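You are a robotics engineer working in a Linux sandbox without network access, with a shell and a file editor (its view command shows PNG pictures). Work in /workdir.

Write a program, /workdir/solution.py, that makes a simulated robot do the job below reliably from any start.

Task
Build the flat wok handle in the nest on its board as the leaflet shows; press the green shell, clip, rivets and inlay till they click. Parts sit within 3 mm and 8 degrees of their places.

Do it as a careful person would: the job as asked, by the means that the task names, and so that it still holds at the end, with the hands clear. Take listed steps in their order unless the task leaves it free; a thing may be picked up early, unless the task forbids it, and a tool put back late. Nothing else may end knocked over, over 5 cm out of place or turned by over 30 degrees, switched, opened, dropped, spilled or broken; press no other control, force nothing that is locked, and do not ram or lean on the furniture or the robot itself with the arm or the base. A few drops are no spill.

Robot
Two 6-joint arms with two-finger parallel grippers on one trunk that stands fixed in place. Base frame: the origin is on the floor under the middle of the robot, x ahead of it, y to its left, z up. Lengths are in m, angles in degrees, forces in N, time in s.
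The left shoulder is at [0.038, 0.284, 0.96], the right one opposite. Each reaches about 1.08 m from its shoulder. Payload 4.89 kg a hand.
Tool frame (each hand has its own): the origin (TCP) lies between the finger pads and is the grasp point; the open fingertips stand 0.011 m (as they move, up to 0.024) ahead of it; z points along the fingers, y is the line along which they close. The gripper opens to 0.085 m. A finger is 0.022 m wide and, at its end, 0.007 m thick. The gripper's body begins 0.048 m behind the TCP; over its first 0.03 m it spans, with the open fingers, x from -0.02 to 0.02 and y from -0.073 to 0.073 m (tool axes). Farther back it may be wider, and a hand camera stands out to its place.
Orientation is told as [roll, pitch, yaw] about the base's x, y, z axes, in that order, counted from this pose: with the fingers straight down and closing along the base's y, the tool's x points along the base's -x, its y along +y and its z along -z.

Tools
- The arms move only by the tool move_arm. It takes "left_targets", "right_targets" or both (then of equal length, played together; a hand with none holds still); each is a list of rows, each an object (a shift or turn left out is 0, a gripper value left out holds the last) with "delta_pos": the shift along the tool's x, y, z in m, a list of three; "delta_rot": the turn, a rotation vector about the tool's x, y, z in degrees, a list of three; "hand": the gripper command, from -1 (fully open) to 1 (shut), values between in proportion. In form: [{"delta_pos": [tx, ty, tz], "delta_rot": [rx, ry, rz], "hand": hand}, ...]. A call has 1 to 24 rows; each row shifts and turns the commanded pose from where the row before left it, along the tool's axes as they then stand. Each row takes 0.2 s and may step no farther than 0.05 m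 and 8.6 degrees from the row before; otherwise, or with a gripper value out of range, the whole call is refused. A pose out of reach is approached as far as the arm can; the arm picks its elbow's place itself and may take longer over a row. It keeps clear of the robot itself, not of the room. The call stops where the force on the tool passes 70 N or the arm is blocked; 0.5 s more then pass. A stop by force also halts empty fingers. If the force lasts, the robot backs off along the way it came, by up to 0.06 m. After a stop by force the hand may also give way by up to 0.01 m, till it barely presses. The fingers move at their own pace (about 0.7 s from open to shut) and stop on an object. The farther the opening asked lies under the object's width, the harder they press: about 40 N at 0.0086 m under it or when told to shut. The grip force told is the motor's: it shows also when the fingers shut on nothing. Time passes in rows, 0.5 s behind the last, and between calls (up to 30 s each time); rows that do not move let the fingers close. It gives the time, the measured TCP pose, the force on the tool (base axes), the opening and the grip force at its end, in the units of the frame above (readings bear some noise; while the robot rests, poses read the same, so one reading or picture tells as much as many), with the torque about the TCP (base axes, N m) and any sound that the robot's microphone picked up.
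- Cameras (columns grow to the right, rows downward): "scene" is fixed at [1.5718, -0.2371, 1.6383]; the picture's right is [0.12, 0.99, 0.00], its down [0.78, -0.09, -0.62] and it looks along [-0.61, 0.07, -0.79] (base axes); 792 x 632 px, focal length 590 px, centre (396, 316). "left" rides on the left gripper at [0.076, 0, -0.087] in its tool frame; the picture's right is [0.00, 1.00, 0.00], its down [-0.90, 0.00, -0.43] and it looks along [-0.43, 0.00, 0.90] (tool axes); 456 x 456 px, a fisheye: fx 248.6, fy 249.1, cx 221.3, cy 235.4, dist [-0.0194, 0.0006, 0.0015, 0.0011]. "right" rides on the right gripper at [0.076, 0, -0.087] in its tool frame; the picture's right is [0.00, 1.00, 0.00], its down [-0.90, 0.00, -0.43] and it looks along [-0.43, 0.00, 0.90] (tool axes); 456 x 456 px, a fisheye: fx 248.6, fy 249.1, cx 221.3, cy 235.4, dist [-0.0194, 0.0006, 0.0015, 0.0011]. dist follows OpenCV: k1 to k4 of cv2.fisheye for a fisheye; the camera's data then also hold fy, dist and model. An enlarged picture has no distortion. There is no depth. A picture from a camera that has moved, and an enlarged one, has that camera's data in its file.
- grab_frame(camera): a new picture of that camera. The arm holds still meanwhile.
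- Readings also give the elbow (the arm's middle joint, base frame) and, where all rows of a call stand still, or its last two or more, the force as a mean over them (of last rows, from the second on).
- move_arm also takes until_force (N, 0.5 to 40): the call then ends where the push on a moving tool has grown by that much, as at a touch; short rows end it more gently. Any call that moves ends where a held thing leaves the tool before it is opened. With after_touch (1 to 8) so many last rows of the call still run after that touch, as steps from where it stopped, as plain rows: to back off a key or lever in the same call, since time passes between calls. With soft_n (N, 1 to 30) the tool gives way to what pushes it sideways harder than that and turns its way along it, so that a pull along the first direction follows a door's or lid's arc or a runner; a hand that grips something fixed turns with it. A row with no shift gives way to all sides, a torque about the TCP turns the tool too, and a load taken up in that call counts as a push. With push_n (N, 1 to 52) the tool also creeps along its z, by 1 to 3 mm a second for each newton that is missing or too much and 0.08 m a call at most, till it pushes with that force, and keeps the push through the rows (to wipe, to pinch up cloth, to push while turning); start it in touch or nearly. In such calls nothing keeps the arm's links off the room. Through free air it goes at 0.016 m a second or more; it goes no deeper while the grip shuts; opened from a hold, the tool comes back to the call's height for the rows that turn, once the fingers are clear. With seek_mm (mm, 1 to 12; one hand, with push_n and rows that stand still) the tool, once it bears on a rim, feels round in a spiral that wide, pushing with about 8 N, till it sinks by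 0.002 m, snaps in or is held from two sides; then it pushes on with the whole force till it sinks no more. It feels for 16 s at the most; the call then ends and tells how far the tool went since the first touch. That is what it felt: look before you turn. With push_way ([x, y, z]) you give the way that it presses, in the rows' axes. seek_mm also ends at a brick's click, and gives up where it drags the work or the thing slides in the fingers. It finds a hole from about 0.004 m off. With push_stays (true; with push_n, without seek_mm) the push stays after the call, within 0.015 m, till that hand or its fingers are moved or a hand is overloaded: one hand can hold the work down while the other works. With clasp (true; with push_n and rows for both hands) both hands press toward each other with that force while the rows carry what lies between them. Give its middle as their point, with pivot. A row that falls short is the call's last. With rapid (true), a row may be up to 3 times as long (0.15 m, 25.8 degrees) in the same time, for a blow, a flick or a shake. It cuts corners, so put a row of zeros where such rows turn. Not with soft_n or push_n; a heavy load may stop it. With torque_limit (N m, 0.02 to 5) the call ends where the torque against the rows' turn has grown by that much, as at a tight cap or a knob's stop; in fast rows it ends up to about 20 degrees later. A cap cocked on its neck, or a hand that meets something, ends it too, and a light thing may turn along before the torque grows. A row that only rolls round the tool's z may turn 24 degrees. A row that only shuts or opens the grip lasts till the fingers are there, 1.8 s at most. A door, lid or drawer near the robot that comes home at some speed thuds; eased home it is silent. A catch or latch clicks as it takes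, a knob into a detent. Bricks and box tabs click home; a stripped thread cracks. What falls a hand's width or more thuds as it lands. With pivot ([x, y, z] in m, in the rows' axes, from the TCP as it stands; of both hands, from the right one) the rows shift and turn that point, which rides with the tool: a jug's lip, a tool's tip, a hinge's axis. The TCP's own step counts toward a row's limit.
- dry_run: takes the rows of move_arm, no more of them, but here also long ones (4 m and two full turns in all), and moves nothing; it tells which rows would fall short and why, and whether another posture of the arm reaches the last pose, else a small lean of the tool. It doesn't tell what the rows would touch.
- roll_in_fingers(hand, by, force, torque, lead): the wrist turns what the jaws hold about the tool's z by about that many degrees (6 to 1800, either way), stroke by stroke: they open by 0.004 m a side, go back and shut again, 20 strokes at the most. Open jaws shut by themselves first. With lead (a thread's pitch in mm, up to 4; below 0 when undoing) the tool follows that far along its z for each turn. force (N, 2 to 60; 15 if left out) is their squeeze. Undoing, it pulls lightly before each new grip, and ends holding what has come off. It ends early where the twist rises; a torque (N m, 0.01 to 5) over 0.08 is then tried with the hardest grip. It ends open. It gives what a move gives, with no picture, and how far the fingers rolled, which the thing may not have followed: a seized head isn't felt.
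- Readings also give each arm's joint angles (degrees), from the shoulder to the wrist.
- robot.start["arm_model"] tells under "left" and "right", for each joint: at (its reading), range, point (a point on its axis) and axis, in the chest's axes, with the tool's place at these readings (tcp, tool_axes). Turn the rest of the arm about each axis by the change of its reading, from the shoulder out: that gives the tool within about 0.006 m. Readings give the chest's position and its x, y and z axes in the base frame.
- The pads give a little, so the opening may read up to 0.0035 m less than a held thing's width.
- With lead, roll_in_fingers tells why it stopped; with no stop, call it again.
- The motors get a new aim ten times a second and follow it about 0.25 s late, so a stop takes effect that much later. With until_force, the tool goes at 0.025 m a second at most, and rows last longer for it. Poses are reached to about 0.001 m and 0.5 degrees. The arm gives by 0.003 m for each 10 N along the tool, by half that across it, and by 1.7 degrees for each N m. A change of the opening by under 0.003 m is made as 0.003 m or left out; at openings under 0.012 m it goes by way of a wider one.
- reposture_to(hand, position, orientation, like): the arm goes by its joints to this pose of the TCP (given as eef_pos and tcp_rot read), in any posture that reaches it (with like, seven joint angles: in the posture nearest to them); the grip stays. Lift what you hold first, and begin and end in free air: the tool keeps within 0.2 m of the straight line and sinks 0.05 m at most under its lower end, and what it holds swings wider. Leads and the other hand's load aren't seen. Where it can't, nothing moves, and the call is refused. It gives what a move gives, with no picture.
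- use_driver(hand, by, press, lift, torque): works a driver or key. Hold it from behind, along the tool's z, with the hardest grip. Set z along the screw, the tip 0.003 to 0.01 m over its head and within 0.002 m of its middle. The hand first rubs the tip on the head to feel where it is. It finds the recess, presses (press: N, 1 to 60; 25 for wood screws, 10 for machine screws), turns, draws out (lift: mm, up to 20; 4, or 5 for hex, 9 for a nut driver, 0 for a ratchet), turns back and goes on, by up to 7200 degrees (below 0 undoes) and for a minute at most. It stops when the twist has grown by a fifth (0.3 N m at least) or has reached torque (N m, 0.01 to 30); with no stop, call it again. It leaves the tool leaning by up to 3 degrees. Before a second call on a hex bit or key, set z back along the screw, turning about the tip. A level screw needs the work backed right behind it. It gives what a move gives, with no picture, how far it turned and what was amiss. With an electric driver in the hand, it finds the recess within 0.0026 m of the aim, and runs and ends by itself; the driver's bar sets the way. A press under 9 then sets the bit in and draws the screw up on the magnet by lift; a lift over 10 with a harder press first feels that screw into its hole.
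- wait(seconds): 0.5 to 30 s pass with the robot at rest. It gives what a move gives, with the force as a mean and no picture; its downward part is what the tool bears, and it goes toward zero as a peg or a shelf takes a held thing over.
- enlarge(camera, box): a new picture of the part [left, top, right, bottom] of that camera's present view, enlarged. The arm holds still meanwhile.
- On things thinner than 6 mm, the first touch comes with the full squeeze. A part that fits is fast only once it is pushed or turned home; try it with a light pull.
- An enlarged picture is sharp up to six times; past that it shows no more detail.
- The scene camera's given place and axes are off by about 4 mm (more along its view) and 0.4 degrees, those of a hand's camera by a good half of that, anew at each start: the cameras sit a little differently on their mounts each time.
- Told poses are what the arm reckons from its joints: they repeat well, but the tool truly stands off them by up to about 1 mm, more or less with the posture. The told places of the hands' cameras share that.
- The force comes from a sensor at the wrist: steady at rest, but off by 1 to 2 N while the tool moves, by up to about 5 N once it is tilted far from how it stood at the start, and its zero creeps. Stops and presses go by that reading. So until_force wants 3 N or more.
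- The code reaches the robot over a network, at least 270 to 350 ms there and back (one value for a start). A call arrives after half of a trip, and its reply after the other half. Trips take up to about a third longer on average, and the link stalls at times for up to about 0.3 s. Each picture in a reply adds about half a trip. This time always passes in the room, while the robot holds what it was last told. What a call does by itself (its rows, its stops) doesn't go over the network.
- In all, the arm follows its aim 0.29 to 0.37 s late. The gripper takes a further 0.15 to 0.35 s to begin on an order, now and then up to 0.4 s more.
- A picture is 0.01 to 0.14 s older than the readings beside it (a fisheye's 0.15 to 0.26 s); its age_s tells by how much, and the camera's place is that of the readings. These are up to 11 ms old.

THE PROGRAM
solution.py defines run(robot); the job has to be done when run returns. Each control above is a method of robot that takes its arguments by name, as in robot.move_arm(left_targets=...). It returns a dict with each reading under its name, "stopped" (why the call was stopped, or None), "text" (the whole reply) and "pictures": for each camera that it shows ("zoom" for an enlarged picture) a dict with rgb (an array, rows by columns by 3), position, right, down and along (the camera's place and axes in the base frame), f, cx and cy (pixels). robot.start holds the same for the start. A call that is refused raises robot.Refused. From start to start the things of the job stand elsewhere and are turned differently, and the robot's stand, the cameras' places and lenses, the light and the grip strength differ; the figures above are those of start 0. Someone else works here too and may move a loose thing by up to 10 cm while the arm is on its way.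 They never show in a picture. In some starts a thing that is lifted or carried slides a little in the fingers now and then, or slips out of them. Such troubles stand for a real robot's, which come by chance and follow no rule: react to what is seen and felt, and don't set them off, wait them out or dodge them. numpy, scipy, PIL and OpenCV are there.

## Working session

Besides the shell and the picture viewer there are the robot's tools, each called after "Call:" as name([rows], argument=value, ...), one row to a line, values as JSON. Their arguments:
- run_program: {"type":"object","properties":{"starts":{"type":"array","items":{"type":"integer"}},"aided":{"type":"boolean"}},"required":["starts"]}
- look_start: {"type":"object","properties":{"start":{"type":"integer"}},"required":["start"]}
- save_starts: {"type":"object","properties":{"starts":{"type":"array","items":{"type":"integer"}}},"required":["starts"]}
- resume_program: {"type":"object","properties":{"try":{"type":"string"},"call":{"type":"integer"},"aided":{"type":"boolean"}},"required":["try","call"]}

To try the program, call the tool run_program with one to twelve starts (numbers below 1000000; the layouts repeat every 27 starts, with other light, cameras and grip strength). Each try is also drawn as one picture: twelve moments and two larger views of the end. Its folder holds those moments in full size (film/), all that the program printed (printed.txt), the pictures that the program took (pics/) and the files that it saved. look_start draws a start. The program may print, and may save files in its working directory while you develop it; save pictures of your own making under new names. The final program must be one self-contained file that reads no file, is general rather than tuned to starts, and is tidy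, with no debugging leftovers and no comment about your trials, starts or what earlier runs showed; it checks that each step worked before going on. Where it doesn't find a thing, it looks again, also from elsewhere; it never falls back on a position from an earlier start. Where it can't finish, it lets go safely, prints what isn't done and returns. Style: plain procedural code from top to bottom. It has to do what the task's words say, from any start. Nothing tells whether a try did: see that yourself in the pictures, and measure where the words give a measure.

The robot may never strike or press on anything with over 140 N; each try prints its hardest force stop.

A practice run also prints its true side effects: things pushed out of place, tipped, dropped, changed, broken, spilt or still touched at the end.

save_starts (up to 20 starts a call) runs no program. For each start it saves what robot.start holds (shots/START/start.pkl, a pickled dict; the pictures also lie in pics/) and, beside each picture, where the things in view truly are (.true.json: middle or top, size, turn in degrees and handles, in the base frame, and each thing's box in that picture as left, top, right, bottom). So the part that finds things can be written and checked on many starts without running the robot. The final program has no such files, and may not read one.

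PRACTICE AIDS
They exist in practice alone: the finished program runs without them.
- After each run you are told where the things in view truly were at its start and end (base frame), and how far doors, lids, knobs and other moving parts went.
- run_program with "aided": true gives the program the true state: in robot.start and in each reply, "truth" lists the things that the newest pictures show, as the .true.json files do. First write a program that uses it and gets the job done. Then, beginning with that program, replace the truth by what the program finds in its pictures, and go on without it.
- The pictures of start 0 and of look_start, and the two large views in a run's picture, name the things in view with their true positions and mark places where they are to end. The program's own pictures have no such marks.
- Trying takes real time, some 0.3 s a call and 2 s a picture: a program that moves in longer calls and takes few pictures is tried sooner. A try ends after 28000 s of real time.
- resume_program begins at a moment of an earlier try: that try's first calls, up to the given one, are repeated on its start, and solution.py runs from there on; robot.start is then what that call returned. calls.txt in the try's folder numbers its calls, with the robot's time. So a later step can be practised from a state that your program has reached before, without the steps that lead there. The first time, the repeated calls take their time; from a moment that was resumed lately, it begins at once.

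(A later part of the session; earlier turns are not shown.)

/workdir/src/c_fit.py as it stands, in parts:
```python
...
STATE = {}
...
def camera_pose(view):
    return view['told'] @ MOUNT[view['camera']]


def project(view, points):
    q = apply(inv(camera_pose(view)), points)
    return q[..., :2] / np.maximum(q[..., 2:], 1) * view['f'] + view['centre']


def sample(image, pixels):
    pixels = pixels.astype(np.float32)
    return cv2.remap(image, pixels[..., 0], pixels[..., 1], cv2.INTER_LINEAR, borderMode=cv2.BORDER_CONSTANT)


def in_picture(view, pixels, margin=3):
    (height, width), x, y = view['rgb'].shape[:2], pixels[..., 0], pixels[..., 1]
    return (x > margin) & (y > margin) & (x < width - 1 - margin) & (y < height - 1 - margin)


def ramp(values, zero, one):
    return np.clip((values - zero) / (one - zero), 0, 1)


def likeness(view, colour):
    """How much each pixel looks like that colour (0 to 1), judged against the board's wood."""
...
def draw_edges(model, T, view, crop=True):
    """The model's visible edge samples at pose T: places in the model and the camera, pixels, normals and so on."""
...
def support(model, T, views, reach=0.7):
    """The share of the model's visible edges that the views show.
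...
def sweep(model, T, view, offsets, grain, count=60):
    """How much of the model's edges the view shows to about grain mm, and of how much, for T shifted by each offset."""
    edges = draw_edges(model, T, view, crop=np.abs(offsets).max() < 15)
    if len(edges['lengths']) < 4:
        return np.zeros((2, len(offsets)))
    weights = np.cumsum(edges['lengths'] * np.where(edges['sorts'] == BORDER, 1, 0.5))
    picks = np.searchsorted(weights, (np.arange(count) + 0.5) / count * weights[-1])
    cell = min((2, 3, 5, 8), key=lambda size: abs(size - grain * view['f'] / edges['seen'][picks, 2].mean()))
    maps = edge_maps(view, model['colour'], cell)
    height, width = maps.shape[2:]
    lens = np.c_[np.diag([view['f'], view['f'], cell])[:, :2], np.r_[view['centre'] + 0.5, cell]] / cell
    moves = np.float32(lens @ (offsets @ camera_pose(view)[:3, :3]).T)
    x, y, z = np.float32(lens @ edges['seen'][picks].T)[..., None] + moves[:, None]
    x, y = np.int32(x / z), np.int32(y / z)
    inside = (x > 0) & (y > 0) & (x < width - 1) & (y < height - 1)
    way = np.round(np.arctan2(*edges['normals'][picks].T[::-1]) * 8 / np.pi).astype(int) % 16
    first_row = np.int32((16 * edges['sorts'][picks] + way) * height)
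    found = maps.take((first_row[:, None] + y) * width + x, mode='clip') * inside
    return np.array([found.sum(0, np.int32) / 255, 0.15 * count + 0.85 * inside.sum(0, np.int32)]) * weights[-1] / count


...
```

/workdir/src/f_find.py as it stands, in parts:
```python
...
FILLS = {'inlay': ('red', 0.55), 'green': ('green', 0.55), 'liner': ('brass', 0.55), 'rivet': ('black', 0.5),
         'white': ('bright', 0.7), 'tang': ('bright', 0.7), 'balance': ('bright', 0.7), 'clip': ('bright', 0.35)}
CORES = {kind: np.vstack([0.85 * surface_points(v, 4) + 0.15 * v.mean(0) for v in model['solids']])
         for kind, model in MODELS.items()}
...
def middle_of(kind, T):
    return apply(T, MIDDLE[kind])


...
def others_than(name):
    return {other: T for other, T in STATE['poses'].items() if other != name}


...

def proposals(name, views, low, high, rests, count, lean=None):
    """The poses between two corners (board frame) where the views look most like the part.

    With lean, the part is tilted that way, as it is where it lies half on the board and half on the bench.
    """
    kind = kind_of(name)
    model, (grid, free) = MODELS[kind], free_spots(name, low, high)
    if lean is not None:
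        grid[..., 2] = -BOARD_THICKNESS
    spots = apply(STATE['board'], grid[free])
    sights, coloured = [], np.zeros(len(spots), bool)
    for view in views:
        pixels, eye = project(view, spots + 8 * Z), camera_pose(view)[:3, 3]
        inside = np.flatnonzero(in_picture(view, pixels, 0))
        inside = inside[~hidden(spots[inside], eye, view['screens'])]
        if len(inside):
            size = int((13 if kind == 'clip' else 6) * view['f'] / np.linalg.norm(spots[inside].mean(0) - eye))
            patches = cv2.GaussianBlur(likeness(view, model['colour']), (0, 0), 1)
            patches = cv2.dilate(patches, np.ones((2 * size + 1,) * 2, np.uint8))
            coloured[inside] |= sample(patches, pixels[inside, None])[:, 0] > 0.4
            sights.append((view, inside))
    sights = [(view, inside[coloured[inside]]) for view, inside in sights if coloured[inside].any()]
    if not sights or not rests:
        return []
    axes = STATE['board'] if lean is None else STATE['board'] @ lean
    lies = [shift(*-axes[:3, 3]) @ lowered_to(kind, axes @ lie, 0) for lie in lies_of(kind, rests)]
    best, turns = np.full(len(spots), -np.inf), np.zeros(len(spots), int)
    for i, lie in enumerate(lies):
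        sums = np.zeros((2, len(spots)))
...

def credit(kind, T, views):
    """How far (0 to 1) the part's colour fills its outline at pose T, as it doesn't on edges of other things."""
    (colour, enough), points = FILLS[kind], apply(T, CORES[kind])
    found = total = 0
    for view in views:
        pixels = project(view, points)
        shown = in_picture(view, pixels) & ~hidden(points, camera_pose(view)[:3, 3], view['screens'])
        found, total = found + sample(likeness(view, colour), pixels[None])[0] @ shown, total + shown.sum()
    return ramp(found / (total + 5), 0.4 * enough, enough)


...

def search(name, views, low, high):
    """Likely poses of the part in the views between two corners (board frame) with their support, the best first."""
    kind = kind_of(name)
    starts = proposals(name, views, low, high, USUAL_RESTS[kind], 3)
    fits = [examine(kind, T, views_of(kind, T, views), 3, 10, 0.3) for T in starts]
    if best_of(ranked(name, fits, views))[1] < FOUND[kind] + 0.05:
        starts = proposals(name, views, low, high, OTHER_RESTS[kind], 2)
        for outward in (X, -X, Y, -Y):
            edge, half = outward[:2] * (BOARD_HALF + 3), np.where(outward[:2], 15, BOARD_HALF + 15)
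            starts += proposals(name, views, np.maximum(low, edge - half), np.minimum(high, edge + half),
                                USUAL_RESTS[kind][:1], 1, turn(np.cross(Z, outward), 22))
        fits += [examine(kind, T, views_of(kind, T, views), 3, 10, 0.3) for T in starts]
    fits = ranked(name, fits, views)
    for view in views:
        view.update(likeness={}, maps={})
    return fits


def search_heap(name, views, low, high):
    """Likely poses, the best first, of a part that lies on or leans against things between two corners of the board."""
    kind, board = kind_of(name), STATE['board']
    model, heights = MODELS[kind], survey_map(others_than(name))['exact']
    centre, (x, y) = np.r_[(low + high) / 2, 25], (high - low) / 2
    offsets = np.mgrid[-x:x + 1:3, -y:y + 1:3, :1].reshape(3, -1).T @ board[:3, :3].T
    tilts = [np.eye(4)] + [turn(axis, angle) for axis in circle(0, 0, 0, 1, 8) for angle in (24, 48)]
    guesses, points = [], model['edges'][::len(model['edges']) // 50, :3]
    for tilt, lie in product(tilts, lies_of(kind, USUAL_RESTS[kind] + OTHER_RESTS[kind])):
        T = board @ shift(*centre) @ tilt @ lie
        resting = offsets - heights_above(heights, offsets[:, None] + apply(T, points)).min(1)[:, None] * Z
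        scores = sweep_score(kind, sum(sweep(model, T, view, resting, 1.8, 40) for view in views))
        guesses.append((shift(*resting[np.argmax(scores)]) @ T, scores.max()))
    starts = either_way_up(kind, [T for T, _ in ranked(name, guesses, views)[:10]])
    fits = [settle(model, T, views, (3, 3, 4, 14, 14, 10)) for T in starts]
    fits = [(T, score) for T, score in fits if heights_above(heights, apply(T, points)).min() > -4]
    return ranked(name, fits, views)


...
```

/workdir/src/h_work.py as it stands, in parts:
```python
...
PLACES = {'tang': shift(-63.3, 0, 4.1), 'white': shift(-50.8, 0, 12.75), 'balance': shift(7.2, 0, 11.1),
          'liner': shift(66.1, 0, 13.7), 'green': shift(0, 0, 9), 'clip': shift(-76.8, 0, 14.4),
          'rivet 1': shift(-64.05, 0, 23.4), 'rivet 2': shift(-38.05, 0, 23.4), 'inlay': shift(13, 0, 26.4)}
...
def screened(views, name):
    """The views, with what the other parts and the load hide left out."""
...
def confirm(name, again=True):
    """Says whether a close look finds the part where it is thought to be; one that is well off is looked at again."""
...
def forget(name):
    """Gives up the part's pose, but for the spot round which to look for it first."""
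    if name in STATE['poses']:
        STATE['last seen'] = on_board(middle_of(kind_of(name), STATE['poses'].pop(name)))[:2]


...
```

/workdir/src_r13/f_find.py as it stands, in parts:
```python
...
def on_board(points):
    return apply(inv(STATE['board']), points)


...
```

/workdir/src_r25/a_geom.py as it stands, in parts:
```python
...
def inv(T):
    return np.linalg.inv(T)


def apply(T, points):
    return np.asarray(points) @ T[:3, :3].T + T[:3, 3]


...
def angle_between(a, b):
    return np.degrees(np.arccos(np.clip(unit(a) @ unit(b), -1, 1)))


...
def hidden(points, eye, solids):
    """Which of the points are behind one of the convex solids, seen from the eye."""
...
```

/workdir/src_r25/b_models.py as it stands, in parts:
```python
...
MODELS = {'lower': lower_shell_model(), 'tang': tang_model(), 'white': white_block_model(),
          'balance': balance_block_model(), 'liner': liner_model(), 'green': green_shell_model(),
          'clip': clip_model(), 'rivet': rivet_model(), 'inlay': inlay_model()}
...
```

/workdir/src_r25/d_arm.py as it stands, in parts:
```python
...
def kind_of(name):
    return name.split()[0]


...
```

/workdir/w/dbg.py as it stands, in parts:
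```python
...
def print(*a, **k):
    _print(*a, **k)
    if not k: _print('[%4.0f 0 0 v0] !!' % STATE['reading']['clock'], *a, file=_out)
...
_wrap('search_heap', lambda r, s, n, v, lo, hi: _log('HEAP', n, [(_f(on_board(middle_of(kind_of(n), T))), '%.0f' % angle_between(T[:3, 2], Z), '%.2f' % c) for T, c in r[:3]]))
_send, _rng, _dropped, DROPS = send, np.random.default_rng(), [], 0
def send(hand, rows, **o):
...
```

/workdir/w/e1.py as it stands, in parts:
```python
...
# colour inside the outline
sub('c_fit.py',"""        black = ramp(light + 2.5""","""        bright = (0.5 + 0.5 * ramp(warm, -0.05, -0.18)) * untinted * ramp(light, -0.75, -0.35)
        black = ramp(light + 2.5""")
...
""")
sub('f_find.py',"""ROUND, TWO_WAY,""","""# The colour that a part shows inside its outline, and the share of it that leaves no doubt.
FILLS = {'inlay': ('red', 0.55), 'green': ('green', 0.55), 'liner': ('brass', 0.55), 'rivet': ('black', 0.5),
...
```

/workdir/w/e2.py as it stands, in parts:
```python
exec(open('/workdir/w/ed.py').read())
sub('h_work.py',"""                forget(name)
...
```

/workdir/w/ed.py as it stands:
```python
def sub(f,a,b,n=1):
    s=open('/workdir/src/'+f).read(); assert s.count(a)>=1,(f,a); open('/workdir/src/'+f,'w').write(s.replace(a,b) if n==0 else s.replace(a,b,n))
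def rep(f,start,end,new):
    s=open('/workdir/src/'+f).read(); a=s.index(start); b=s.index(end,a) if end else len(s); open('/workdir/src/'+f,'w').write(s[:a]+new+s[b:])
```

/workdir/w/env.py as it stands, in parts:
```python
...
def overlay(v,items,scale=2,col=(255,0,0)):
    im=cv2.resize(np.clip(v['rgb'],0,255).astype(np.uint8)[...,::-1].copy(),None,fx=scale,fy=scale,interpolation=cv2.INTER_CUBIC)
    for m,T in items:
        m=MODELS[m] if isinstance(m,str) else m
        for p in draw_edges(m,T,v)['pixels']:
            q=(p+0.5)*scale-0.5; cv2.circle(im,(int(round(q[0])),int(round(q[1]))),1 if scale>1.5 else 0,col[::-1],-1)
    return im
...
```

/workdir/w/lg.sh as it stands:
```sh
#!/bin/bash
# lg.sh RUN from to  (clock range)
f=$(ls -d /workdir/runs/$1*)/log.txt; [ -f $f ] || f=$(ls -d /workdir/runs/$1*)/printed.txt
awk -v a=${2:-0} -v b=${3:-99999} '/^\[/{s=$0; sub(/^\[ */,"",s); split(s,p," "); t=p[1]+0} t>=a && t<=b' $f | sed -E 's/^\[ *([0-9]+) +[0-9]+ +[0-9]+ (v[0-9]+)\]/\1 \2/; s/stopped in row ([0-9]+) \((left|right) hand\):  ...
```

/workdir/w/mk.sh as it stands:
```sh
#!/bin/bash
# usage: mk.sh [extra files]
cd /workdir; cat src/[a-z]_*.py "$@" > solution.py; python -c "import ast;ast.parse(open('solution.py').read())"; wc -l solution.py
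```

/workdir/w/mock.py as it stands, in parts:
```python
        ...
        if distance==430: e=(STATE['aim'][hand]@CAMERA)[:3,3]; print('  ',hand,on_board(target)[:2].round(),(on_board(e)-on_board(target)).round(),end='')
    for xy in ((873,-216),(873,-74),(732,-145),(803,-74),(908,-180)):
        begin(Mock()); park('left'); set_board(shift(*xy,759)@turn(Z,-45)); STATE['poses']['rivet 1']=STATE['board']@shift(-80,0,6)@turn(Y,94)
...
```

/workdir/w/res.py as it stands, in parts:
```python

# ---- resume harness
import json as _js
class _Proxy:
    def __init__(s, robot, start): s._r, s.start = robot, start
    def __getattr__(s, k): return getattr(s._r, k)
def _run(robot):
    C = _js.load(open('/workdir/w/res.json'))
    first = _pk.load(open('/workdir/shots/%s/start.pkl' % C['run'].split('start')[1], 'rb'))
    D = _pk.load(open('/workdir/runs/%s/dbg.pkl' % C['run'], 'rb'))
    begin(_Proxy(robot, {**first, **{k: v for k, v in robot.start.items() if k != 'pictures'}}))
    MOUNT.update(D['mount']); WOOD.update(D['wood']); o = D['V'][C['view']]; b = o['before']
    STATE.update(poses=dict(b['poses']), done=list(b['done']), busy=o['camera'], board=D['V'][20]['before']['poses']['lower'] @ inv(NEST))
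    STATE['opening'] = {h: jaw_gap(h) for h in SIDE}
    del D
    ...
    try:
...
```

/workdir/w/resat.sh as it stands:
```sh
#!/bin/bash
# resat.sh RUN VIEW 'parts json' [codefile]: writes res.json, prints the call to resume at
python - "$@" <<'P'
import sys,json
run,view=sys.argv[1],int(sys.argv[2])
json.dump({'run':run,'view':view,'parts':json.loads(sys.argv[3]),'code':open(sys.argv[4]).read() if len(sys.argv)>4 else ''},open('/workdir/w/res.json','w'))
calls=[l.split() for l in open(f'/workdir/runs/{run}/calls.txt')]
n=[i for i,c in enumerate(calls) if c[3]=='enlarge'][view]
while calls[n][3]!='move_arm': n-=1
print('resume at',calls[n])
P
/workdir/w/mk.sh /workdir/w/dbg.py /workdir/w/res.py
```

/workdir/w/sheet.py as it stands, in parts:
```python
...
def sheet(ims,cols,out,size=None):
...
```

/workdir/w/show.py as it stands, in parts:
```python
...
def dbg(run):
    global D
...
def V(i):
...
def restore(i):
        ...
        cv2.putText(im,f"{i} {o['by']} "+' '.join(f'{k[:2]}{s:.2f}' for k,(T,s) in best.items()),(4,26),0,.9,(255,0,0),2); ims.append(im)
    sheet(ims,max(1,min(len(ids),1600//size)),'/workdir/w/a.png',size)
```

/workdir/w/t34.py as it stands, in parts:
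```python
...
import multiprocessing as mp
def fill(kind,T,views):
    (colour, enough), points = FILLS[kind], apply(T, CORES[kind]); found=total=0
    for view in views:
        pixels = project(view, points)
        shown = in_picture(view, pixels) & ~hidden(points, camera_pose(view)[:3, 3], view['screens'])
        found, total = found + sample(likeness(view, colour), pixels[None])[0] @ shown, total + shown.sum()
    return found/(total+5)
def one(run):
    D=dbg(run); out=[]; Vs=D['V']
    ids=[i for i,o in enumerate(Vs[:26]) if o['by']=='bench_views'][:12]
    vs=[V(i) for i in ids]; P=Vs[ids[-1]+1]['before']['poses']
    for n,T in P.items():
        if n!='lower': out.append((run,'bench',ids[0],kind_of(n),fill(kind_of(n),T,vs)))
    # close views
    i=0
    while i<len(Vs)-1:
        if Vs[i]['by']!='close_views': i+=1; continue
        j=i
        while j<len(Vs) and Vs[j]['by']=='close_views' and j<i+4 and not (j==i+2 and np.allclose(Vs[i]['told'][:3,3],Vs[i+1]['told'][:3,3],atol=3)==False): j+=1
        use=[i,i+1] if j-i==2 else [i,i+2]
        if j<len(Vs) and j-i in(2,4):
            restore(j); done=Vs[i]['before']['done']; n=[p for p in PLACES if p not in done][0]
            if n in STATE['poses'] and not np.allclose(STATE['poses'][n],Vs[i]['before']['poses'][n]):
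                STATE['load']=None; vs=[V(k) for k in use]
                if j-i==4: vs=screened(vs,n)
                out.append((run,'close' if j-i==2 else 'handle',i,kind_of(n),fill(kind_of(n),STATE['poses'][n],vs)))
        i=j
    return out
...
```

```bash
cd /workdir && cat > w/e3.py <<'E'
exec(open('/workdir/w/ed.py').read())
sub('c_fit.py',"""    x, y = np.int32(x / z), np.int32(y / z)
""","""    x, y = (np.int32(across / np.maximum(z, 1)) for across in (x, y))
""")
sub('f_find.py','''def proposals(''','''def colour_near(kind, view, points):
    """Which of the points have the part's colour close by in the view."""
    size = int((13 if kind == 'clip' else 6) * view['f'] / np.linalg.norm(points.mean(0) - camera_pose(view)[:3, 3]))
    patches = cv2.GaussianBlur(likeness(view, MODELS[kind]['colour']), (0, 0), 1)
    patches = cv2.dilate(patches, np.ones((2 * size + 1,) * 2, np.uint8))
    return sample(patches, project(view, points)[:, None])[:, 0] > 0.4


def proposals(''')
rep('f_find.py',"""        pixels, eye = project(view, spots + 8 * Z)""","""            sights.append((view, inside))""","""        inside = np.flatnonzero(in_picture(view, project(view, spots + 8 * Z), 0))
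        inside = inside[~hidden(spots[inside], camera_pose(view)[:3, 3], view['screens'])]
        if len(inside):
            coloured[inside] |= colour_near(kind, view, spots[inside] + 8 * Z)
""")
sub('f_find.py',"""    tilts = [np.eye(4)] + [turn""","""    offsets = offsets[np.any([colour_near(kind, view, apply(board, centre) + offsets + lift * Z)
                              for view in views for lift in (-20, -5, 10)], axis=0)]
    if not len(offsets):
        return []
    tilts = [np.eye(4)] + [turn""")
E
python w/e3.py; cat > w/t36.py <<'E'
exec(open('/workdir/w/show.py').read().split("if __name__")[0])
def pr(n,fits): return [(on_board(middle_of(kind_of(n),T)).round(),round(angle_between(T[:3,2],Z)),round(float(s),2)) for T,s in fits[:2]]
for run,ids in (('025_start311',(44,48)),('025_start314',(25,29,49,103,107)),('025_start315',(43,47)),('025_start316',(52,54,56,70,80)),('023_start301',(119,157))):
    D=dbg(run)
    for i in ids:
        Vs=D['V']; four=all(Vs[i+k]['by']=='close_views' for k in range(4)) and np.allclose(Vs[i]['told'][:3,3],Vs[i+1]['told'][:3,3],atol=3)
        if Vs[i]['by']!='close_views': print(run,i,Vs[i]['by']); continue
        restore(i); n=[p for p in PLACES if p not in STATE['done']][0]
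        close_views=lambda n:[V(i),V(i+1+four)]; t=time.time()
        r=confirm(n,False); print(run,i,n,four,r,pr(n,[(STATE['poses'][n],0)]),round(time.time()-t),flush=True)
E
time python w/t36.py
```

```text
025_start311 44 balance True False [(array([138., -46.,  42.]), 0, 0.0)] 11
025_start311 48 balance True False [(array([ 96., -53.,  28.]), 16, 0.0)] 11
025_start314 25 tang True True [(array([  9., -10.,  16.]), 3, 0.0)] 42
025_start314 29 tang True True [(array([  9., -10.,  15.]), 3, 0.0)] 58
025_start314 49 tang True True [(array([ 12., -12.,  19.]), 6, 0.0)] 54
025_start314 103 balance True True [(array([ 95., -38.,  25.]), 3, 0.0)] 12
025_start314 107 balance True True [(array([101., -28.,  25.]), 1, 0.0)] 11
025_start315 43 balance True True [(array([ 84., -50.,  23.]), 4, 0.0)] 11
025_start315 47 balance True False [(array([170., -49.,  20.]), 45, 0.0)] 10
025_start316 52 bench_views
025_start316 54 balance False False [(array([201., 119.,   6.]), 94, 0.0)] 7
025_start316 56 balance False False [(array([204., 123.,   3.]), 30, 0.0)] 7
025_start316 70 balance False False [(array([-202.,  -95.,    7.]), 0, 0.0)] 8
025_start316 80 balance True True [(array([ 77., -53.,  31.]), 23, 0.0)] 8
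023_start301 119 inlay False True [(array([-32., -59.,  10.]), 38, 0.0)] 11
023_start301 157 inlay False True [(array([-32., -59.,  10.]), 38, 0.0)] 12
real	4m37.161s
user	4m35.417s
sys	0m1.632s
```

```bash
cd /workdir && cat > w/t37.py <<'E'
exec(open('/workdir/w/show.py').read().split("if __name__")[0])
ims=[]
_r=ranked
def ranked(n,f,v):
    global last
    last=_r(n,f,v); return last
for run,ids in (('025_start314',(25,103,107)),('025_start315',(43,)),('025_start316',(80,))):
    D=dbg(run)
    for i in ids:
        restore(i); n=[p for p in PLACES if p not in STATE['done']][0]
        close_views=lambda n:[V(i),V(i+2)]
        r=confirm(n,False); T=STATE['poses'][n]; vs=screened(close_views(n),n)
        print(run,i,n,last[0][1],support(MODELS[n],T,vs),credit(n,T,vs),[len(draw_edges(MODELS[n],T,v)['points']) for v in vs],[len(draw_edges(MODELS[n],T,v,False)['points']) for v in vs],flush=True)
        for v in vs:
            im=overlay(v,[(n,T)],1.5); cv2.putText(im,f'{run} {i}',(4,26),0,.9,(255,0,0),2); ims.append(im)
sheet(ims,4,'/workdir/w/a.png',380)
E
python w/t37.py
```

```text
025_start314 25 tang 0.5596185999681668 0.45579221356874566 1.0 [294, 391] [435, 391]
025_start314 103 balance 0.5470549722012968 0.4828185663803626 1.0 [132, 215] [216, 216]
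025_start314 107 balance 0.41770246295640484 0.3368983754015039 0.9933536708579567 [57, 162] [216, 216]
025_start315 43 balance 0.44436152261621525 0.5307374004227636 0.8142376081667644 [89, 216] [216, 216]
025_start316 80 balance 0.5595592278814945 0.2587741953304078 1.0 [125, 148] [181, 216]
```

View /workdir/w/a.png

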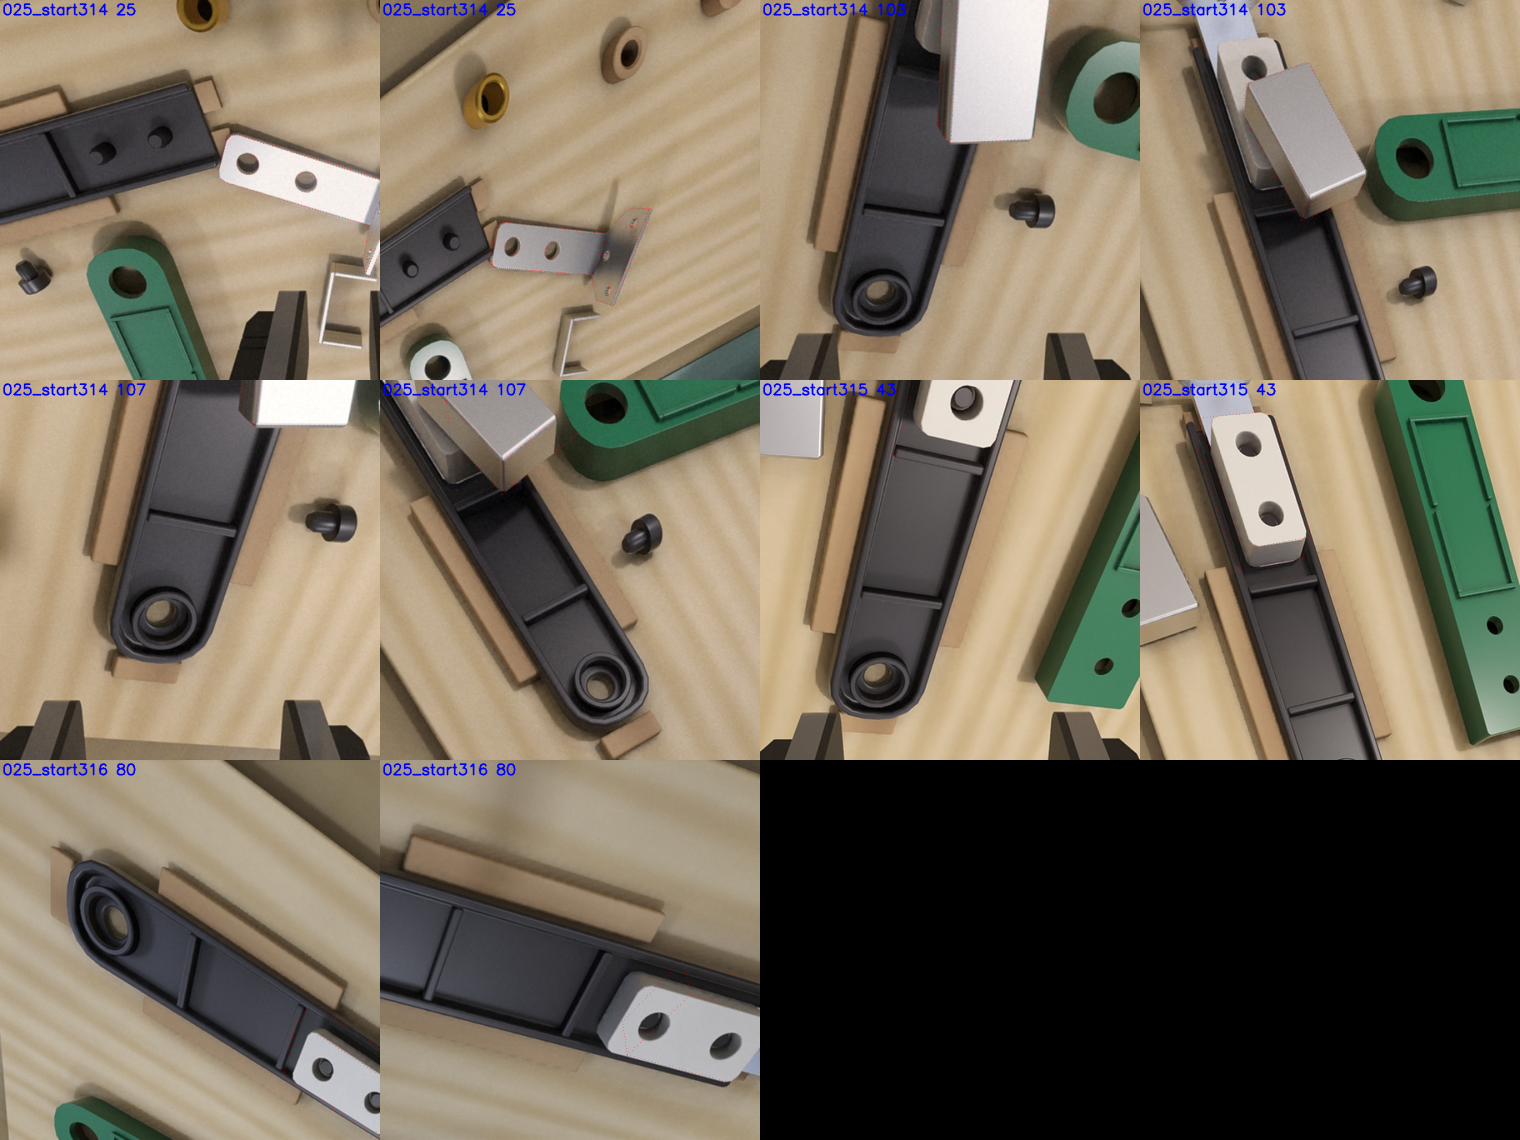

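```bash
cd /workdir && cat > w/e4.py <<'E'
exec(open('/workdir/w/ed.py').read())
rep('f_find.py','def credit(','def search(','''def twins_of(name):
    """The kinds and poses of the other parts of that part's colour."""
    return [(kind_of(other), T) for other, T in others_than(name).items()
            if MODELS[kind_of(other)]['colour'] == MODELS[kind_of(name)]['colour']]


def credit(kind, T, views, behind=()):
    """How far (0 to 1) the part's colour fills its outline at pose T, leaving out where these solids are behind it."""
    (colour, enough), points = FILLS[kind], apply(T, CORES[kind])
    found = total = 0
    for view in views:
        pixels, eye = project(view, points), camera_pose(view)[:3, 3]
        shown = in_picture(view, pixels) & ~hidden(points, eye, view['screens']) & ~hidden(2 * points - eye, eye, behind)
        found, total = found + sample(likeness(view, colour), pixels[None])[0] @ shown, total + shown.sum()
    return ramp(found / (total + 5), 0.4 * enough, enough)


def ranked(name, fits, views):
    """The fits, weighed by their colour, with the best first, but for those that lie on another part of that colour."""
    kind, twins = kind_of(name), twins_of(name)
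    taken = np.reshape([middle_of(*twin) for twin in twins], (-1, 3))
    behind = [planes @ inv(T) for other, T in twins for planes in MODELS[other]['planes']]
    fits = [(T, score * credit(kind, T, views, behind)) for T, score in fits
            if (np.linalg.norm(taken - middle_of(kind, T), axis=1) > 9).all()]
    return sorted(fits, key=lambda result: -result[1])


''')
E
python w/e4.py; sed -i 's/^def fill(kind,T,views):/def fill(n,T,views):\n    kind=kind_of(n); behind = [planes @ inv(P) for other, P in twins_of(n) for planes in MODELS[other]["planes"]]/; s/view\[.screens.\])$/view["screens"]) \& ~hidden(2*points-camera_pose(view)[:3,3],camera_pose(view)[:3,3],behind)/; s/fill(kind_of(n),/fill(n,/; s/    for n,T in P.items():/    STATE["poses"]=dict(P)\n    for n,T in P.items():/' w/t34.py; time python w/t34.py | grep -E "tang|white|balance|clip|rivet"
```

```text
bench rivet 90 [0.7  0.79 0.83] [(0.68, '23t308', 10), (0.69, '16t100', 10), (0.69, '17t105', 10), (0.69, '23t302', 10), (0.7, '16rt96', 10), (0.71, '17t110', 10)]
bench white 45 [0.88 0.9  0.92] [(0.84, '25t317', 10), (0.87, '16rt97', 10), (0.88, '23t304', 10), (0.89, '16rt99', 10), (0.89, '16t103', 10), (0.89, '17t107', 10)]
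bench tang 45 [0.74 0.86 0.9 ] [(0.7, '19t227', 10), (0.72, '23t308', 10), (0.74, '16t100', 10), (0.74, '23t303', 10), (0.77, '25t316', 10), (0.78, '17t118', 10)]
bench balance 45 [0.86 0.91 0.94] [(0.85, '17t140', 10), (0.86, '16rt96', 10), (0.86, '25t312', 10), (0.86, '25t316', 10), (0.87, '16t100', 10), (0.87, '23t302', 10)]
bench clip 45 [0.55 0.64 0.68] [(0.41, '25t317', 10), (0.49, '16t102', 10), (0.55, '23t303', 10), (0.55, '25t318', 10), (0.57, '16rt96', 10), (0.57, '25t312', 10)]
close rivet 190 [0.63 0.85 0.91] [(0.01, '23t305', 198), (0.25, '19t225', 148), (0.26, '25t312', 127), (0.27, '17t110', 92), (0.28, '19t226', 373), (0.31, '19t225', 286)]
close white 57 [0.86 0.87 0.88] [(0.76, '19t223', 39), (0.85, '19t228', 31), (0.86, '16t100', 32), (0.86, '17t104', 33), (0.86, '19t226', 31), (0.86, '19t230', 39)]
close tang 52 [0.8  0.86 0.87] [(0.74, '19t227', 22), (0.79, '17t140', 22), (0.79, '23t302', 22), (0.8, '23t303', 22), (0.8, '23t308', 22), (0.83, '19t226', 22)]
close balance 52 [0.87 0.91 0.92] [(0.0, '25t316', 70), (0.49, '25t316', 54), (0.86, '25t316', 47), (0.87, '16t102', 41), (0.88, '25t318', 45), (0.89, '16rt99', 40)]
close clip 119 [0.51 0.57 0.62] [(0.31, '17t105', 70), (0.34, '19t228', 83), (0.48, '16t100', 69), (0.48, '19t230', 111), (0.5, '23t305', 76), (0.5, '25t312', 83)]
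handle rivet 156 [0.71 0.75 0.78] [(0.06, '23t305', 128), (0.12, '23t305', 178), (0.12, '23t305', 246), (0.67, '23t302', 114), (0.7, '17t110', 128), (0.7, '23t306', 152)]
handle white 52 [0.91 0.97 0.97] [(0.2, '25t312', 34), (0.75, '19t223', 35), (0.9, '19t230', 35), (0.91, '25t310', 34), (0.92, '25t310', 38), (0.93, '19t217', 36)]
handle tang 50 [0.31 0.82 0.83] [(0.16, '25t314', 25), (0.19, '25t314', 29), (0.3, '25t314', 58), (0.33, '25t314', 49), (0.33, '25t314', 53), (0.81, '16rt99', 27)]
handle balance 119 [0.04 0.13 0.23] [(0.02, '25t316', 199), (0.03, '25t315', 102), (0.03, '25t316', 123), (0.03, '25t316', 128), (0.03, '25t316', 260), (0.04, '25t316', 80)]
handle clip 92 [0.46 0.56 0.59] [(0.3, '19t226', 122), (0.4, '25t317', 99), (0.42, '17t203', 86), (0.44, '16rt97', 77), (0.45, '17t140', 84), (0.46, '17t202', 115)]
real	1m34.761s
user	2m40.903s
sys	0m12.197s
```

```bash
cd /workdir && awk 'length>120' src/*.py; sed -i "s/^for run,ids in .*/for run,ids in (('025_start314',(103,107)),('025_start315',(43,47,51,98,102)),('025_start316',(80,99,123)),('025_start311',(52,))):/" w/t36.py && python w/t36.py & 
cd /workdir; sed -i 's/((873,-216),(873,-74),(732,-145),(803,-74),(908,-180))/((873,-216),)/; s/for n in (.inlay.,.white.)/for n in ("inlay",)/' w/mock.py; time timeout 500 python -u w/mock.py; wait
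```

```text
        shown = in_picture(view, pixels) & ~hidden(points, eye, view['screens']) & ~hidden(2 * points - eye, eye, behind)
   right [-81.  -0.] [-151. -102.  390.]   right [-81.  -0.] [  96. -104.  406.]   right [-25.   7.] [-151. -102.  390.]   right [-25.   7.] [  96. -104.  406.]025_start314 103 balance True True [(array([ 95., -38.,  25.]), 3, 0.0)] 10
   right [-25.   7.] [-107.  -29.  415.]   right [-25.   7.] [  26. -206.  377.]   right [-245.   55.] [-151. -102.  390.]   right [-245.   55.] [  96. -104.  406.]   right [150.  55.] [-208.  -56.  372.]   right [150.  55.] [ -26. -206.  377.]025_start314 107 balance True True [(array([101., -28.,  25.]), 1, 0.0)] 9
   left [-510.   55.] [-151. -102.  390.]   left [-510.   55.] [106. -88. 407.]
 (873, -216) it was not found 26
   right [-80.  -0.] [-151. -102.  390.]   right [-80.  -0.] [106. -88. 407.]025_start315 43 balance True False [(array([134., -44.,  40.]), 0, 0.0)] 10
   right [-25.   8.] [-151. -102.  390.]   right [-25.   8.] [  96. -104.  406.]025_start315 47 balance True False [(array([170., -49.,  20.]), 45, 0.0)] 9
025_start315 51 pick_up
025_start315 98 balance True False [(array([127., -53.,  25.]), 49, 0.0)] 10
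025_start315 102 balance True False [(array([ 91., -51.,  24.]), 20, 0.0)] 11
025_start316 80 balance True True [(array([ 73., -49.,  41.]), 115, 0.0)] 9
025_start316 99 balance True False [(array([125., -49.,  24.]), 42, 0.0)] 9
   right [-25.   8.] [-107.  -29.  415.]   right [-25.   8.] [  26. -206.  377.]025_start316 123 balance True False [(array([128., -51.,  23.]), 43, 0.0)] 9
025_start311 52 pick_up
   left [-245.   55.] [-151. -102.  390.]   left [-245.   55.] [106. -88. 407.]   right [150.  55.] [-91. -57. 416.]   right [150.  55.] [  26. -206.  377.]   left [-510.   55.] [-151. -102.  390.]   left [-510.   55.] [106. -88. 407.]The red grip inlay: it was not found.
   right [-80.  -0.] [-151. -102.  390.]   right [-80.  -0.] [106. -88. 407.]   right [-25.   8.] [-151. -102.  390.]   right [-25.   8.] [  96. -104.  406.]   right [-25.   8.] [-107.  -29.  415.]   right [-25.   8.] [  26. -206.  377.]   left [-245.   55.] [-151. -102.  390.]   left [-245.   55.] [106. -88. 407.]   right [150.  55.] [-91. -57. 416.]   right [150.  55.] [  26. -206.  377.]   left [-510.   55.] [-151. -102.  390.]   left [-510.   55.] [106. -88. 407.]The red grip inlay: it was not found.
   right [-25.   8.] [-151. -102.  390.]   right [-25.   8.] [  96. -104.  406.]   right [-80.  -0.] [-151. -102.  390.]   right [-80.  -0.] [106. -88. 407.]   right [-25.   8.] [-151. -102.  390.]   right [-25.   8.] [  96. -104.  406.]   right [-25.   8.] [-107.  -29.  415.]   right [-25.   8.] [  26. -206.  377.]   left [-245.   55.] [-151. -102.  390.]   left [-245.   55.] [106. -88. 407.]   right [150.  55.] [-91. -57. 416.]   right [150.  55.] [  26. -206.  377.]   left [-510.   55.] [-151. -102.  390.]   left [-510.   55.] [106. -88. 407.]The red grip inlay: it was not found.
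the red grip inlay could not be fitted
real	5m47.744s
user	7m9.427s
sys	0m4.318s
```

```bash
cd /workdir && cat > w/e5.py <<'E'
exec(open('/workdir/w/ed.py').read())
sub('f_find.py',"""        shown = in_picture(view, pixels) & ~hidden(points, eye, view['screens']) & ~hidden(2 * points - eye, eye, behind)
""","""        shown = in_picture(view, pixels) & ~hidden(points, eye, view['screens'])
        shown &= ~hidden(2 * points - eye, eye, behind)
""")
sub('f_find.py',"found / (total + 5)","found / (total + 0.1 * len(points))")
E
python w/e5.py; sed -i 's|return found/(total+5)|return found/(total+0.1*len(points))|' w/t34.py; python w/t34.py | cut -c1-150;  sed -i "s/^for run,ids in .*/for run,ids in (('025_start314',(103,)),('025_start316',(80,))):/" w/t36.py && python w/t36.py
```

```text
bench inlay 45 [0.85 0.88 0.89] [(0.84, '17t201', 10), (0.84, '23t303', 10), (0.85, '19t225', 10), (0.85, '19t228', 10), (0.86, '17t105', 10), (0.86, 
bench green 45 [0.68 0.72 0.74] [(0.66, '16rt96', 10), (0.68, '16rt95', 10), (0.68, '19t223', 10), (0.69, '17t104', 10), (0.7, '17t105', 10), (0.7, '2
bench liner 45 [0.76 0.8  0.9 ] [(0.72, '25t310', 10), (0.73, '19t229', 10), (0.76, '17t202', 10), (0.77, '16rt93', 10), (0.77, '19t228', 10), (0.78, 
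bench rivet 90 [0.69 0.77 0.81] [(0.66, '23t302', 10), (0.66, '23t308', 10), (0.68, '16t100', 10), (0.69, '16rt96', 10), (0.69, '17t105', 10), (0.7, '
bench white 45 [0.85 0.86 0.9 ] [(0.81, '25t317', 10), (0.84, '23t304', 10), (0.85, '19t223', 10), (0.85, '25t312', 10), (0.85, '25t315', 10), (0.86, 
bench tang 45 [0.72 0.84 0.87] [(0.68, '19t227', 10), (0.7, '23t308', 10), (0.72, '16t100', 10), (0.72, '23t303', 10), (0.74, '25t316', 10), (0.75, '1
bench balance 45 [0.84 0.88 0.91] [(0.83, '17t140', 10), (0.83, '25t312', 10), (0.84, '16rt96', 10), (0.84, '16t102', 10), (0.84, '25t316', 10), (0.85
bench clip 45 [0.54 0.62 0.67] [(0.4, '25t317', 10), (0.48, '16t102', 10), (0.54, '23t303', 10), (0.54, '25t318', 10), (0.55, '16rt96', 10), (0.55, '2
close inlay 52 [0.69 0.79 0.81] [(0.61, '23t301', 157), (0.68, '23t301', 139), (0.68, '23t301', 207), (0.69, '23t301', 123), (0.69, '23t301', 245), (0
close green 143 [0.74 0.77 0.79] [(0.62, '25t317', 69), (0.71, '25t313', 94), (0.72, '16rt97', 59), (0.72, '19t223', 114), (0.73, '16rt95', 66), (0.73
close liner 55 [0.85 0.94 0.95] [(0.82, '25t310', 64), (0.82, '25t313', 63), (0.84, '25t313', 61), (0.85, '16rt97', 50), (0.88, '19t227', 59), (0.89, 
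close rivet 190 [0.39 0.82 0.87] [(0.01, '23t305', 198), (0.17, '19t226', 373), (0.24, '19t225', 148), (0.25, '25t312', 127), (0.26, '17t110', 92), (0
close white 57 [0.82 0.83 0.84] [(0.73, '19t223', 39), (0.82, '17t104', 33), (0.82, '19t226', 31), (0.82, '19t228', 31), (0.82, '19t230', 39), (0.82, 
close tang 52 [0.76 0.82 0.84] [(0.71, '19t227', 22), (0.75, '17t140', 22), (0.76, '23t302', 22), (0.76, '23t308', 22), (0.77, '23t303', 22), (0.8, '1
close balance 52 [0.83 0.87 0.88] [(0.0, '25t316', 70), (0.47, '25t316', 54), (0.83, '16t102', 41), (0.83, '25t316', 47), (0.85, '16t100', 41), (0.85,
close clip 119 [0.5  0.55 0.6 ] [(0.3, '17t105', 70), (0.33, '19t228', 83), (0.46, '16t100', 69), (0.47, '19t230', 111), (0.48, '23t305', 76), (0.48, 
handle inlay 59 [0.23 0.78 0.81] [(0.16, '19t229', 174), (0.18, '19t229', 224), (0.22, '19t229', 313), (0.23, '19t229', 267), (0.23, '19t229', 317), (
handle liner 54 [0.75 0.83 0.87] [(0.7, '25t317', 62), (0.74, '19t223', 102), (0.75, '16rt98', 54), (0.75, '23t309', 55), (0.8, '19t223', 110), (0.81,
handle rivet 156 [0.67 0.71 0.74] [(0.05, '23t305', 128), (0.1, '23t305', 178), (0.11, '23t305', 246), (0.64, '23t302', 114), (0.65, '23t306', 156), (
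handle white 52 [0.73 0.79 0.8 ] [(0.19, '25t312', 34), (0.72, '17t105', 37), (0.72, '19t223', 35), (0.74, '16t102', 37), (0.75, '23t301', 37), (0.75,
handle tang 50 [0.3  0.79 0.79] [(0.15, '25t314', 25), (0.18, '25t314', 29), (0.29, '25t314', 58), (0.31, '25t314', 49), (0.32, '25t314', 53), (0.78, 
handle balance 119 [0.04 0.12 0.22] [(0.01, '25t316', 199), (0.03, '25t315', 102), (0.03, '25t316', 123), (0.03, '25t316', 128), (0.03, '25t316', 260)
handle clip 92 [0.42 0.53 0.56] [(0.26, '19t226', 122), (0.36, '25t317', 99), (0.38, '17t203', 86), (0.4, '16rt97', 77), (0.41, '17t140', 84), (0.43, 
025_start314 103 balance True True [(array([ 95., -38.,  25.]), 3, 0.0)] 11
025_start316 80 balance True False [(array([125., -49.,  23.]), 43, 0.0)] 9
```

```bash
cd /workdir && sed -i "s/'clip': ('bright', 0.35)/'clip': ('bright', 0.3)/" src/f_find.py && cat > w/c2.py <<'E'
_loc,_first=locate,[1]
def locate(n):
    if _first: _first.pop(); forget(n)
    _loc(n)
E
w/resat.sh 025_start316 50 '["balance"]' w/c2.py
```

```text
resume at ['120', '239.8', 's', 'move_arm']
2144 solution.py
```

Call:
resume_program(try="025_start316", call=120)

```text
start 316: the program ran to its end; ended at 368 s after 61 calls; force stops 0; side effects: none; picture: runs/028_start316/film.png
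truly, at the start (base frame, m): bracket tang middle [0.804, 0.004, 0.772], turned 29.0 degrees; white heat block middle [0.675, 0.096, 0.765], turned 40.0 degrees; balance block middle [0.928, -0.032, 0.762], turned 50.0 degrees; brass hole liner middle [0.685, 0.183, 0.769], turned 129.0 degrees; green upper shell middle [0.912, -0.106, 0.767], turned -45.0 degrees; steel neck clip middle [0.559, 0.002, 0.764], turned -143.0 degrees; black push rivet middle [0.641, -0.03, 0.765], turned -124.0 degrees; black push rivet middle [0.75, -0.07, 0.765], turned -100.0 degrees; red grip inlay middle [0.608, 0.014, 0.771], turned -45.0 degrees; wok handle middle [0.708, 0.412, 0.759], turned -39.0 degrees; speckled wok middle [0.911, 0.272, 0.794], turned -29.0 degrees; screwdriver middle [0.894, 0.297, 0.773], turned 51.0 degrees; handle parts board middle [0.781, -0.06, 0.759], turned -45.0 degrees
truly, at the end (base frame, m): bracket tang middle [0.793, -0.135, 0.776], turned -45.0 degrees; white heat block middle [0.802, -0.144, 0.772], turned -45.0 degrees; balance block middle [0.843, -0.185, 0.77], turned 134.0 degrees; brass hole liner middle [0.685, 0.183, 0.769], turned 129.0 degrees; green upper shell middle [0.912, -0.106, 0.767], turned -45.0 degrees; steel neck clip middle [0.559, 0.002, 0.764], turned -142.0 degrees; black push rivet middle [0.644, -0.032, 0.765], turned -43.0 degrees; black push rivet middle [0.754, -0.07, 0.765], turned -18.0 degrees; red grip inlay middle [0.608, 0.014, 0.771], turned -45.0 degrees; black lower shell middle [0.838, -0.18, 0.766], turned -45.0 degrees; handle parts board middle [0.781, -0.06, 0.759], turned -45.0 degrees; eye bolt middle [1.05, -0.017, 0.791], turned -45.0 degrees; eye bolt middle [1.079, -0.035, 0.796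], turned -45.0 degrees; eye bolt middle [1.104, -0.033, 0.77], turned -45.0 degrees; tie rod end cap middle [1.127, -0.034, 0.794], slid to -0.0 (shut 0.0, open 0.08); handle tie rod middle [1.146, -0.016, 0.794], turned -46.0 degrees
truly, parts that move: tie rod end cap slides from 0 (shut) to 80 (open) mm: -0 at the start, -0 to -0 on the way, -0 at the end
done 3
```

```bash
cd /workdir && W=220 w/lg.sh 028_start316; w/resat.sh 025_start310 125 '["clip"]'
```

```text
273 v18   whole   handle 0.43 (-0.3 0.1) 0.48
273 v18    handle 0.47 (0 0.3) 06
273 v18 HEAP balance [('(176.7 -57.3 33.9)', '98', '0.10'), ('(184.6 -58.1 31.8)', '44', '0.08'), ('(183.0 -54.4 30.7)', '57', '0.08')]
273 v18 confirm balance False 0.40 misfit (0.6 0 0.4)(0.4 -0.4 0)
288 v20 HEAP balance [('(73.3 -44.6 31.0)', '113', '0.35'), ('(37.6 -44.3 35.8)', '49', '0.11'), ('(38.1 -44.4 34.3)', '52', '0.10')]
303 v24   whole   handle 0.49 (-0.2 -0.5) 0.31
303 v24    handle 0.51 (-0.2 0.6) 03
303 v24 HEAP balance [('(35.8 -38.5 21.5)', '80', '0.07'), ('(37.6 -41.0 25.7)', '42', '0.06'), ('(38.0 -45.1 37.5)', '52', '0.05')]
303 v24 confirm balance False 0.38 misfit (58.5 19.9 113.1)(-58.5 -0.6 19.9)
320 v26 HEAP balance [('(108.0 61.2 21.8)', '1', '0.62'), ('(108.0 61.1 22.2)', '1', '0.61'), ('(107.9 61.4 21.6)', '2', '0.60')]
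332 v28 HEAP balance [('(108.1 61.1 22.3)', '3', '0.67'), ('(108.1 61.1 22.3)', '3', '0.66'), ('(108.1 61.1 22.7)', '3', '0.66')]
332 v28 confirm balance True 0.67 (108.1 61.1 22.3) tilt 3
332 v28 plan balance 2 0 right cost 3.9 w 27+7.0/7.0 lean 15>15 grip (-3.0 0 24.3)
348 v29   creep left 0 F (-0.6 -1.0 1.0) gap 40.7
350 v29   picked gap 27.4 seen 0.80 off (-0.4 -0.4 0.3)
353 v30   load (6.6 6.7 7.0) moved (1.1 -0.1 0.1) (0.1 -1.7 -0.2) 
353 v30    handle 0.57 (0.6 -1.4) 07
355 v31   load (7.0 7.1 7.4) moved (1.0 0 0.1) (0.1 -1.8 -0.2) 
355 v31    handle 0.57 (0.1 0) 01
359 v31   creep left 0 F (-0.9 -0.4 3.0) gap 27.4
367 v35   whole   handle 0.45 (-0.4 1.0) 07
367 v35    handle 0.49 (0.1 0.4) 04
367 v35 confirm balance True 0.73 misfit (1.5 -1.1 1.6)(-0.3 -1.4 -1.1)
367 v35 DONE balance
367 v35 end done 3 rss 279
resume at ['301', '604.7', 's', 'move_arm']
2144 solution.py
```

Call:
resume_program(try="025_start310", call=301)

```text
start 310: the program ran to its end; ended at 700 s after 53 calls; force stops 0; side effects: none; picture: runs/029_start310/film.png
truly, at the start (base frame, m): bracket tang middle [0.799, -0.06, 0.772], turned -172.0 degrees; white heat block middle [0.68, 0.045, 0.765], turned 58.0 degrees; balance block middle [0.786, 0.036, 0.766], turned 78.0 degrees; brass hole liner middle [0.892, -0.048, 0.769], turned -28.0 degrees; green upper shell middle [0.953, -0.185, 0.767], turned 123.0 degrees; steel neck clip middle [0.63, 0.077, 0.762], turned 117.0 degrees; black push rivet middle [0.586, 0.001, 0.765], turned 107.0 degrees; black push rivet middle [0.975, -0.106, 0.765], turned -85.0 degrees; red grip inlay middle [0.643, -0.021, 0.771], turned -45.0 degrees; wok handle middle [0.744, 0.376, 0.759], turned -39.0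 degrees; black lower shell middle [0.873, -0.216, 0.766], turned -45.0 degrees; handle parts board middle [0.817, -0.095, 0.759], turned -45.0 degrees; ring-handled wok middle [0.706, 0.587, 0.825], turned -23.0 degrees; speckled riveted wok middle [0.722, 0.577, 0.806], turned -21.0 degrees; speckled wok middle [0.947, 0.237, 0.794], turned -29.0 degrees
truly, at the end (base frame, m): bracket tang middle [0.83, -0.17, 0.776], turned -45.0 degrees; white heat block middle [0.839, -0.179, 0.772], turned -45.0 degrees; brass hole liner middle [0.921, -0.262, 0.773], turned 163.0 degrees; green upper shell middle [0.875, -0.215, 0.776], turned -46.0 degrees; steel neck clip middle [0.821, -0.16, 0.774], turned 134.0 degrees; black push rivet middle [0.59, 0.002, 0.765], turned 26.0 degrees; black push rivet middle [0.98, -0.106, 0.765], turned -4.0 degrees; red grip inlay middle [0.644, -0.021, 0.771], turned -45.0 degrees; black lower shell middle [0.875, -0.215, 0.766], turned -46.0 degrees; handle parts board middle [0.817, -0.095, 0.759], turned -45.0 degrees; eye bolt middle [1.086, -0.053, 0.791], turned -45.0 degrees; eye bolt middle [1.115, -0.07, 0.796], turned -45.0 degrees; patterned rag middle [1.027, 0.077, 0.752], its own corners [[0.989, 0.019, 0.755], [0.969, 0.049, 0.753], [1.063, 0.131, 0.753], [1.084, 0.101, 0.755]], 41% lying open; tie rod end cap middle [1.162, -0.07, 0.794], slid to -0.0 (shut 0.0, open 0.08); thin round grip middle [1.145, 0.007, 0.791], turned -45.0 degrees; eyeless round grip middle [1.161, -0.001, 0.77], turned -45.0 degrees
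truly, parts that move: tie rod end cap slides from 0 (shut) to 80 (open) mm: -0 at the start, -0 to -0 on the way, -0 at the end
done 6
```

```bash
cd /workdir && sed -i 's/np.random.default_rng(), \[\], 0$/np.random.default_rng(), [], 0.55/' w/dbg.py && grep -n 'DROPS =' w/dbg.py; w/mk.sh w/dbg.py; cp -r src src_r30
```

```text
64:_send, _rng, _dropped, DROPS = send, np.random.default_rng(), [], 0.55
2123 solution.py
```

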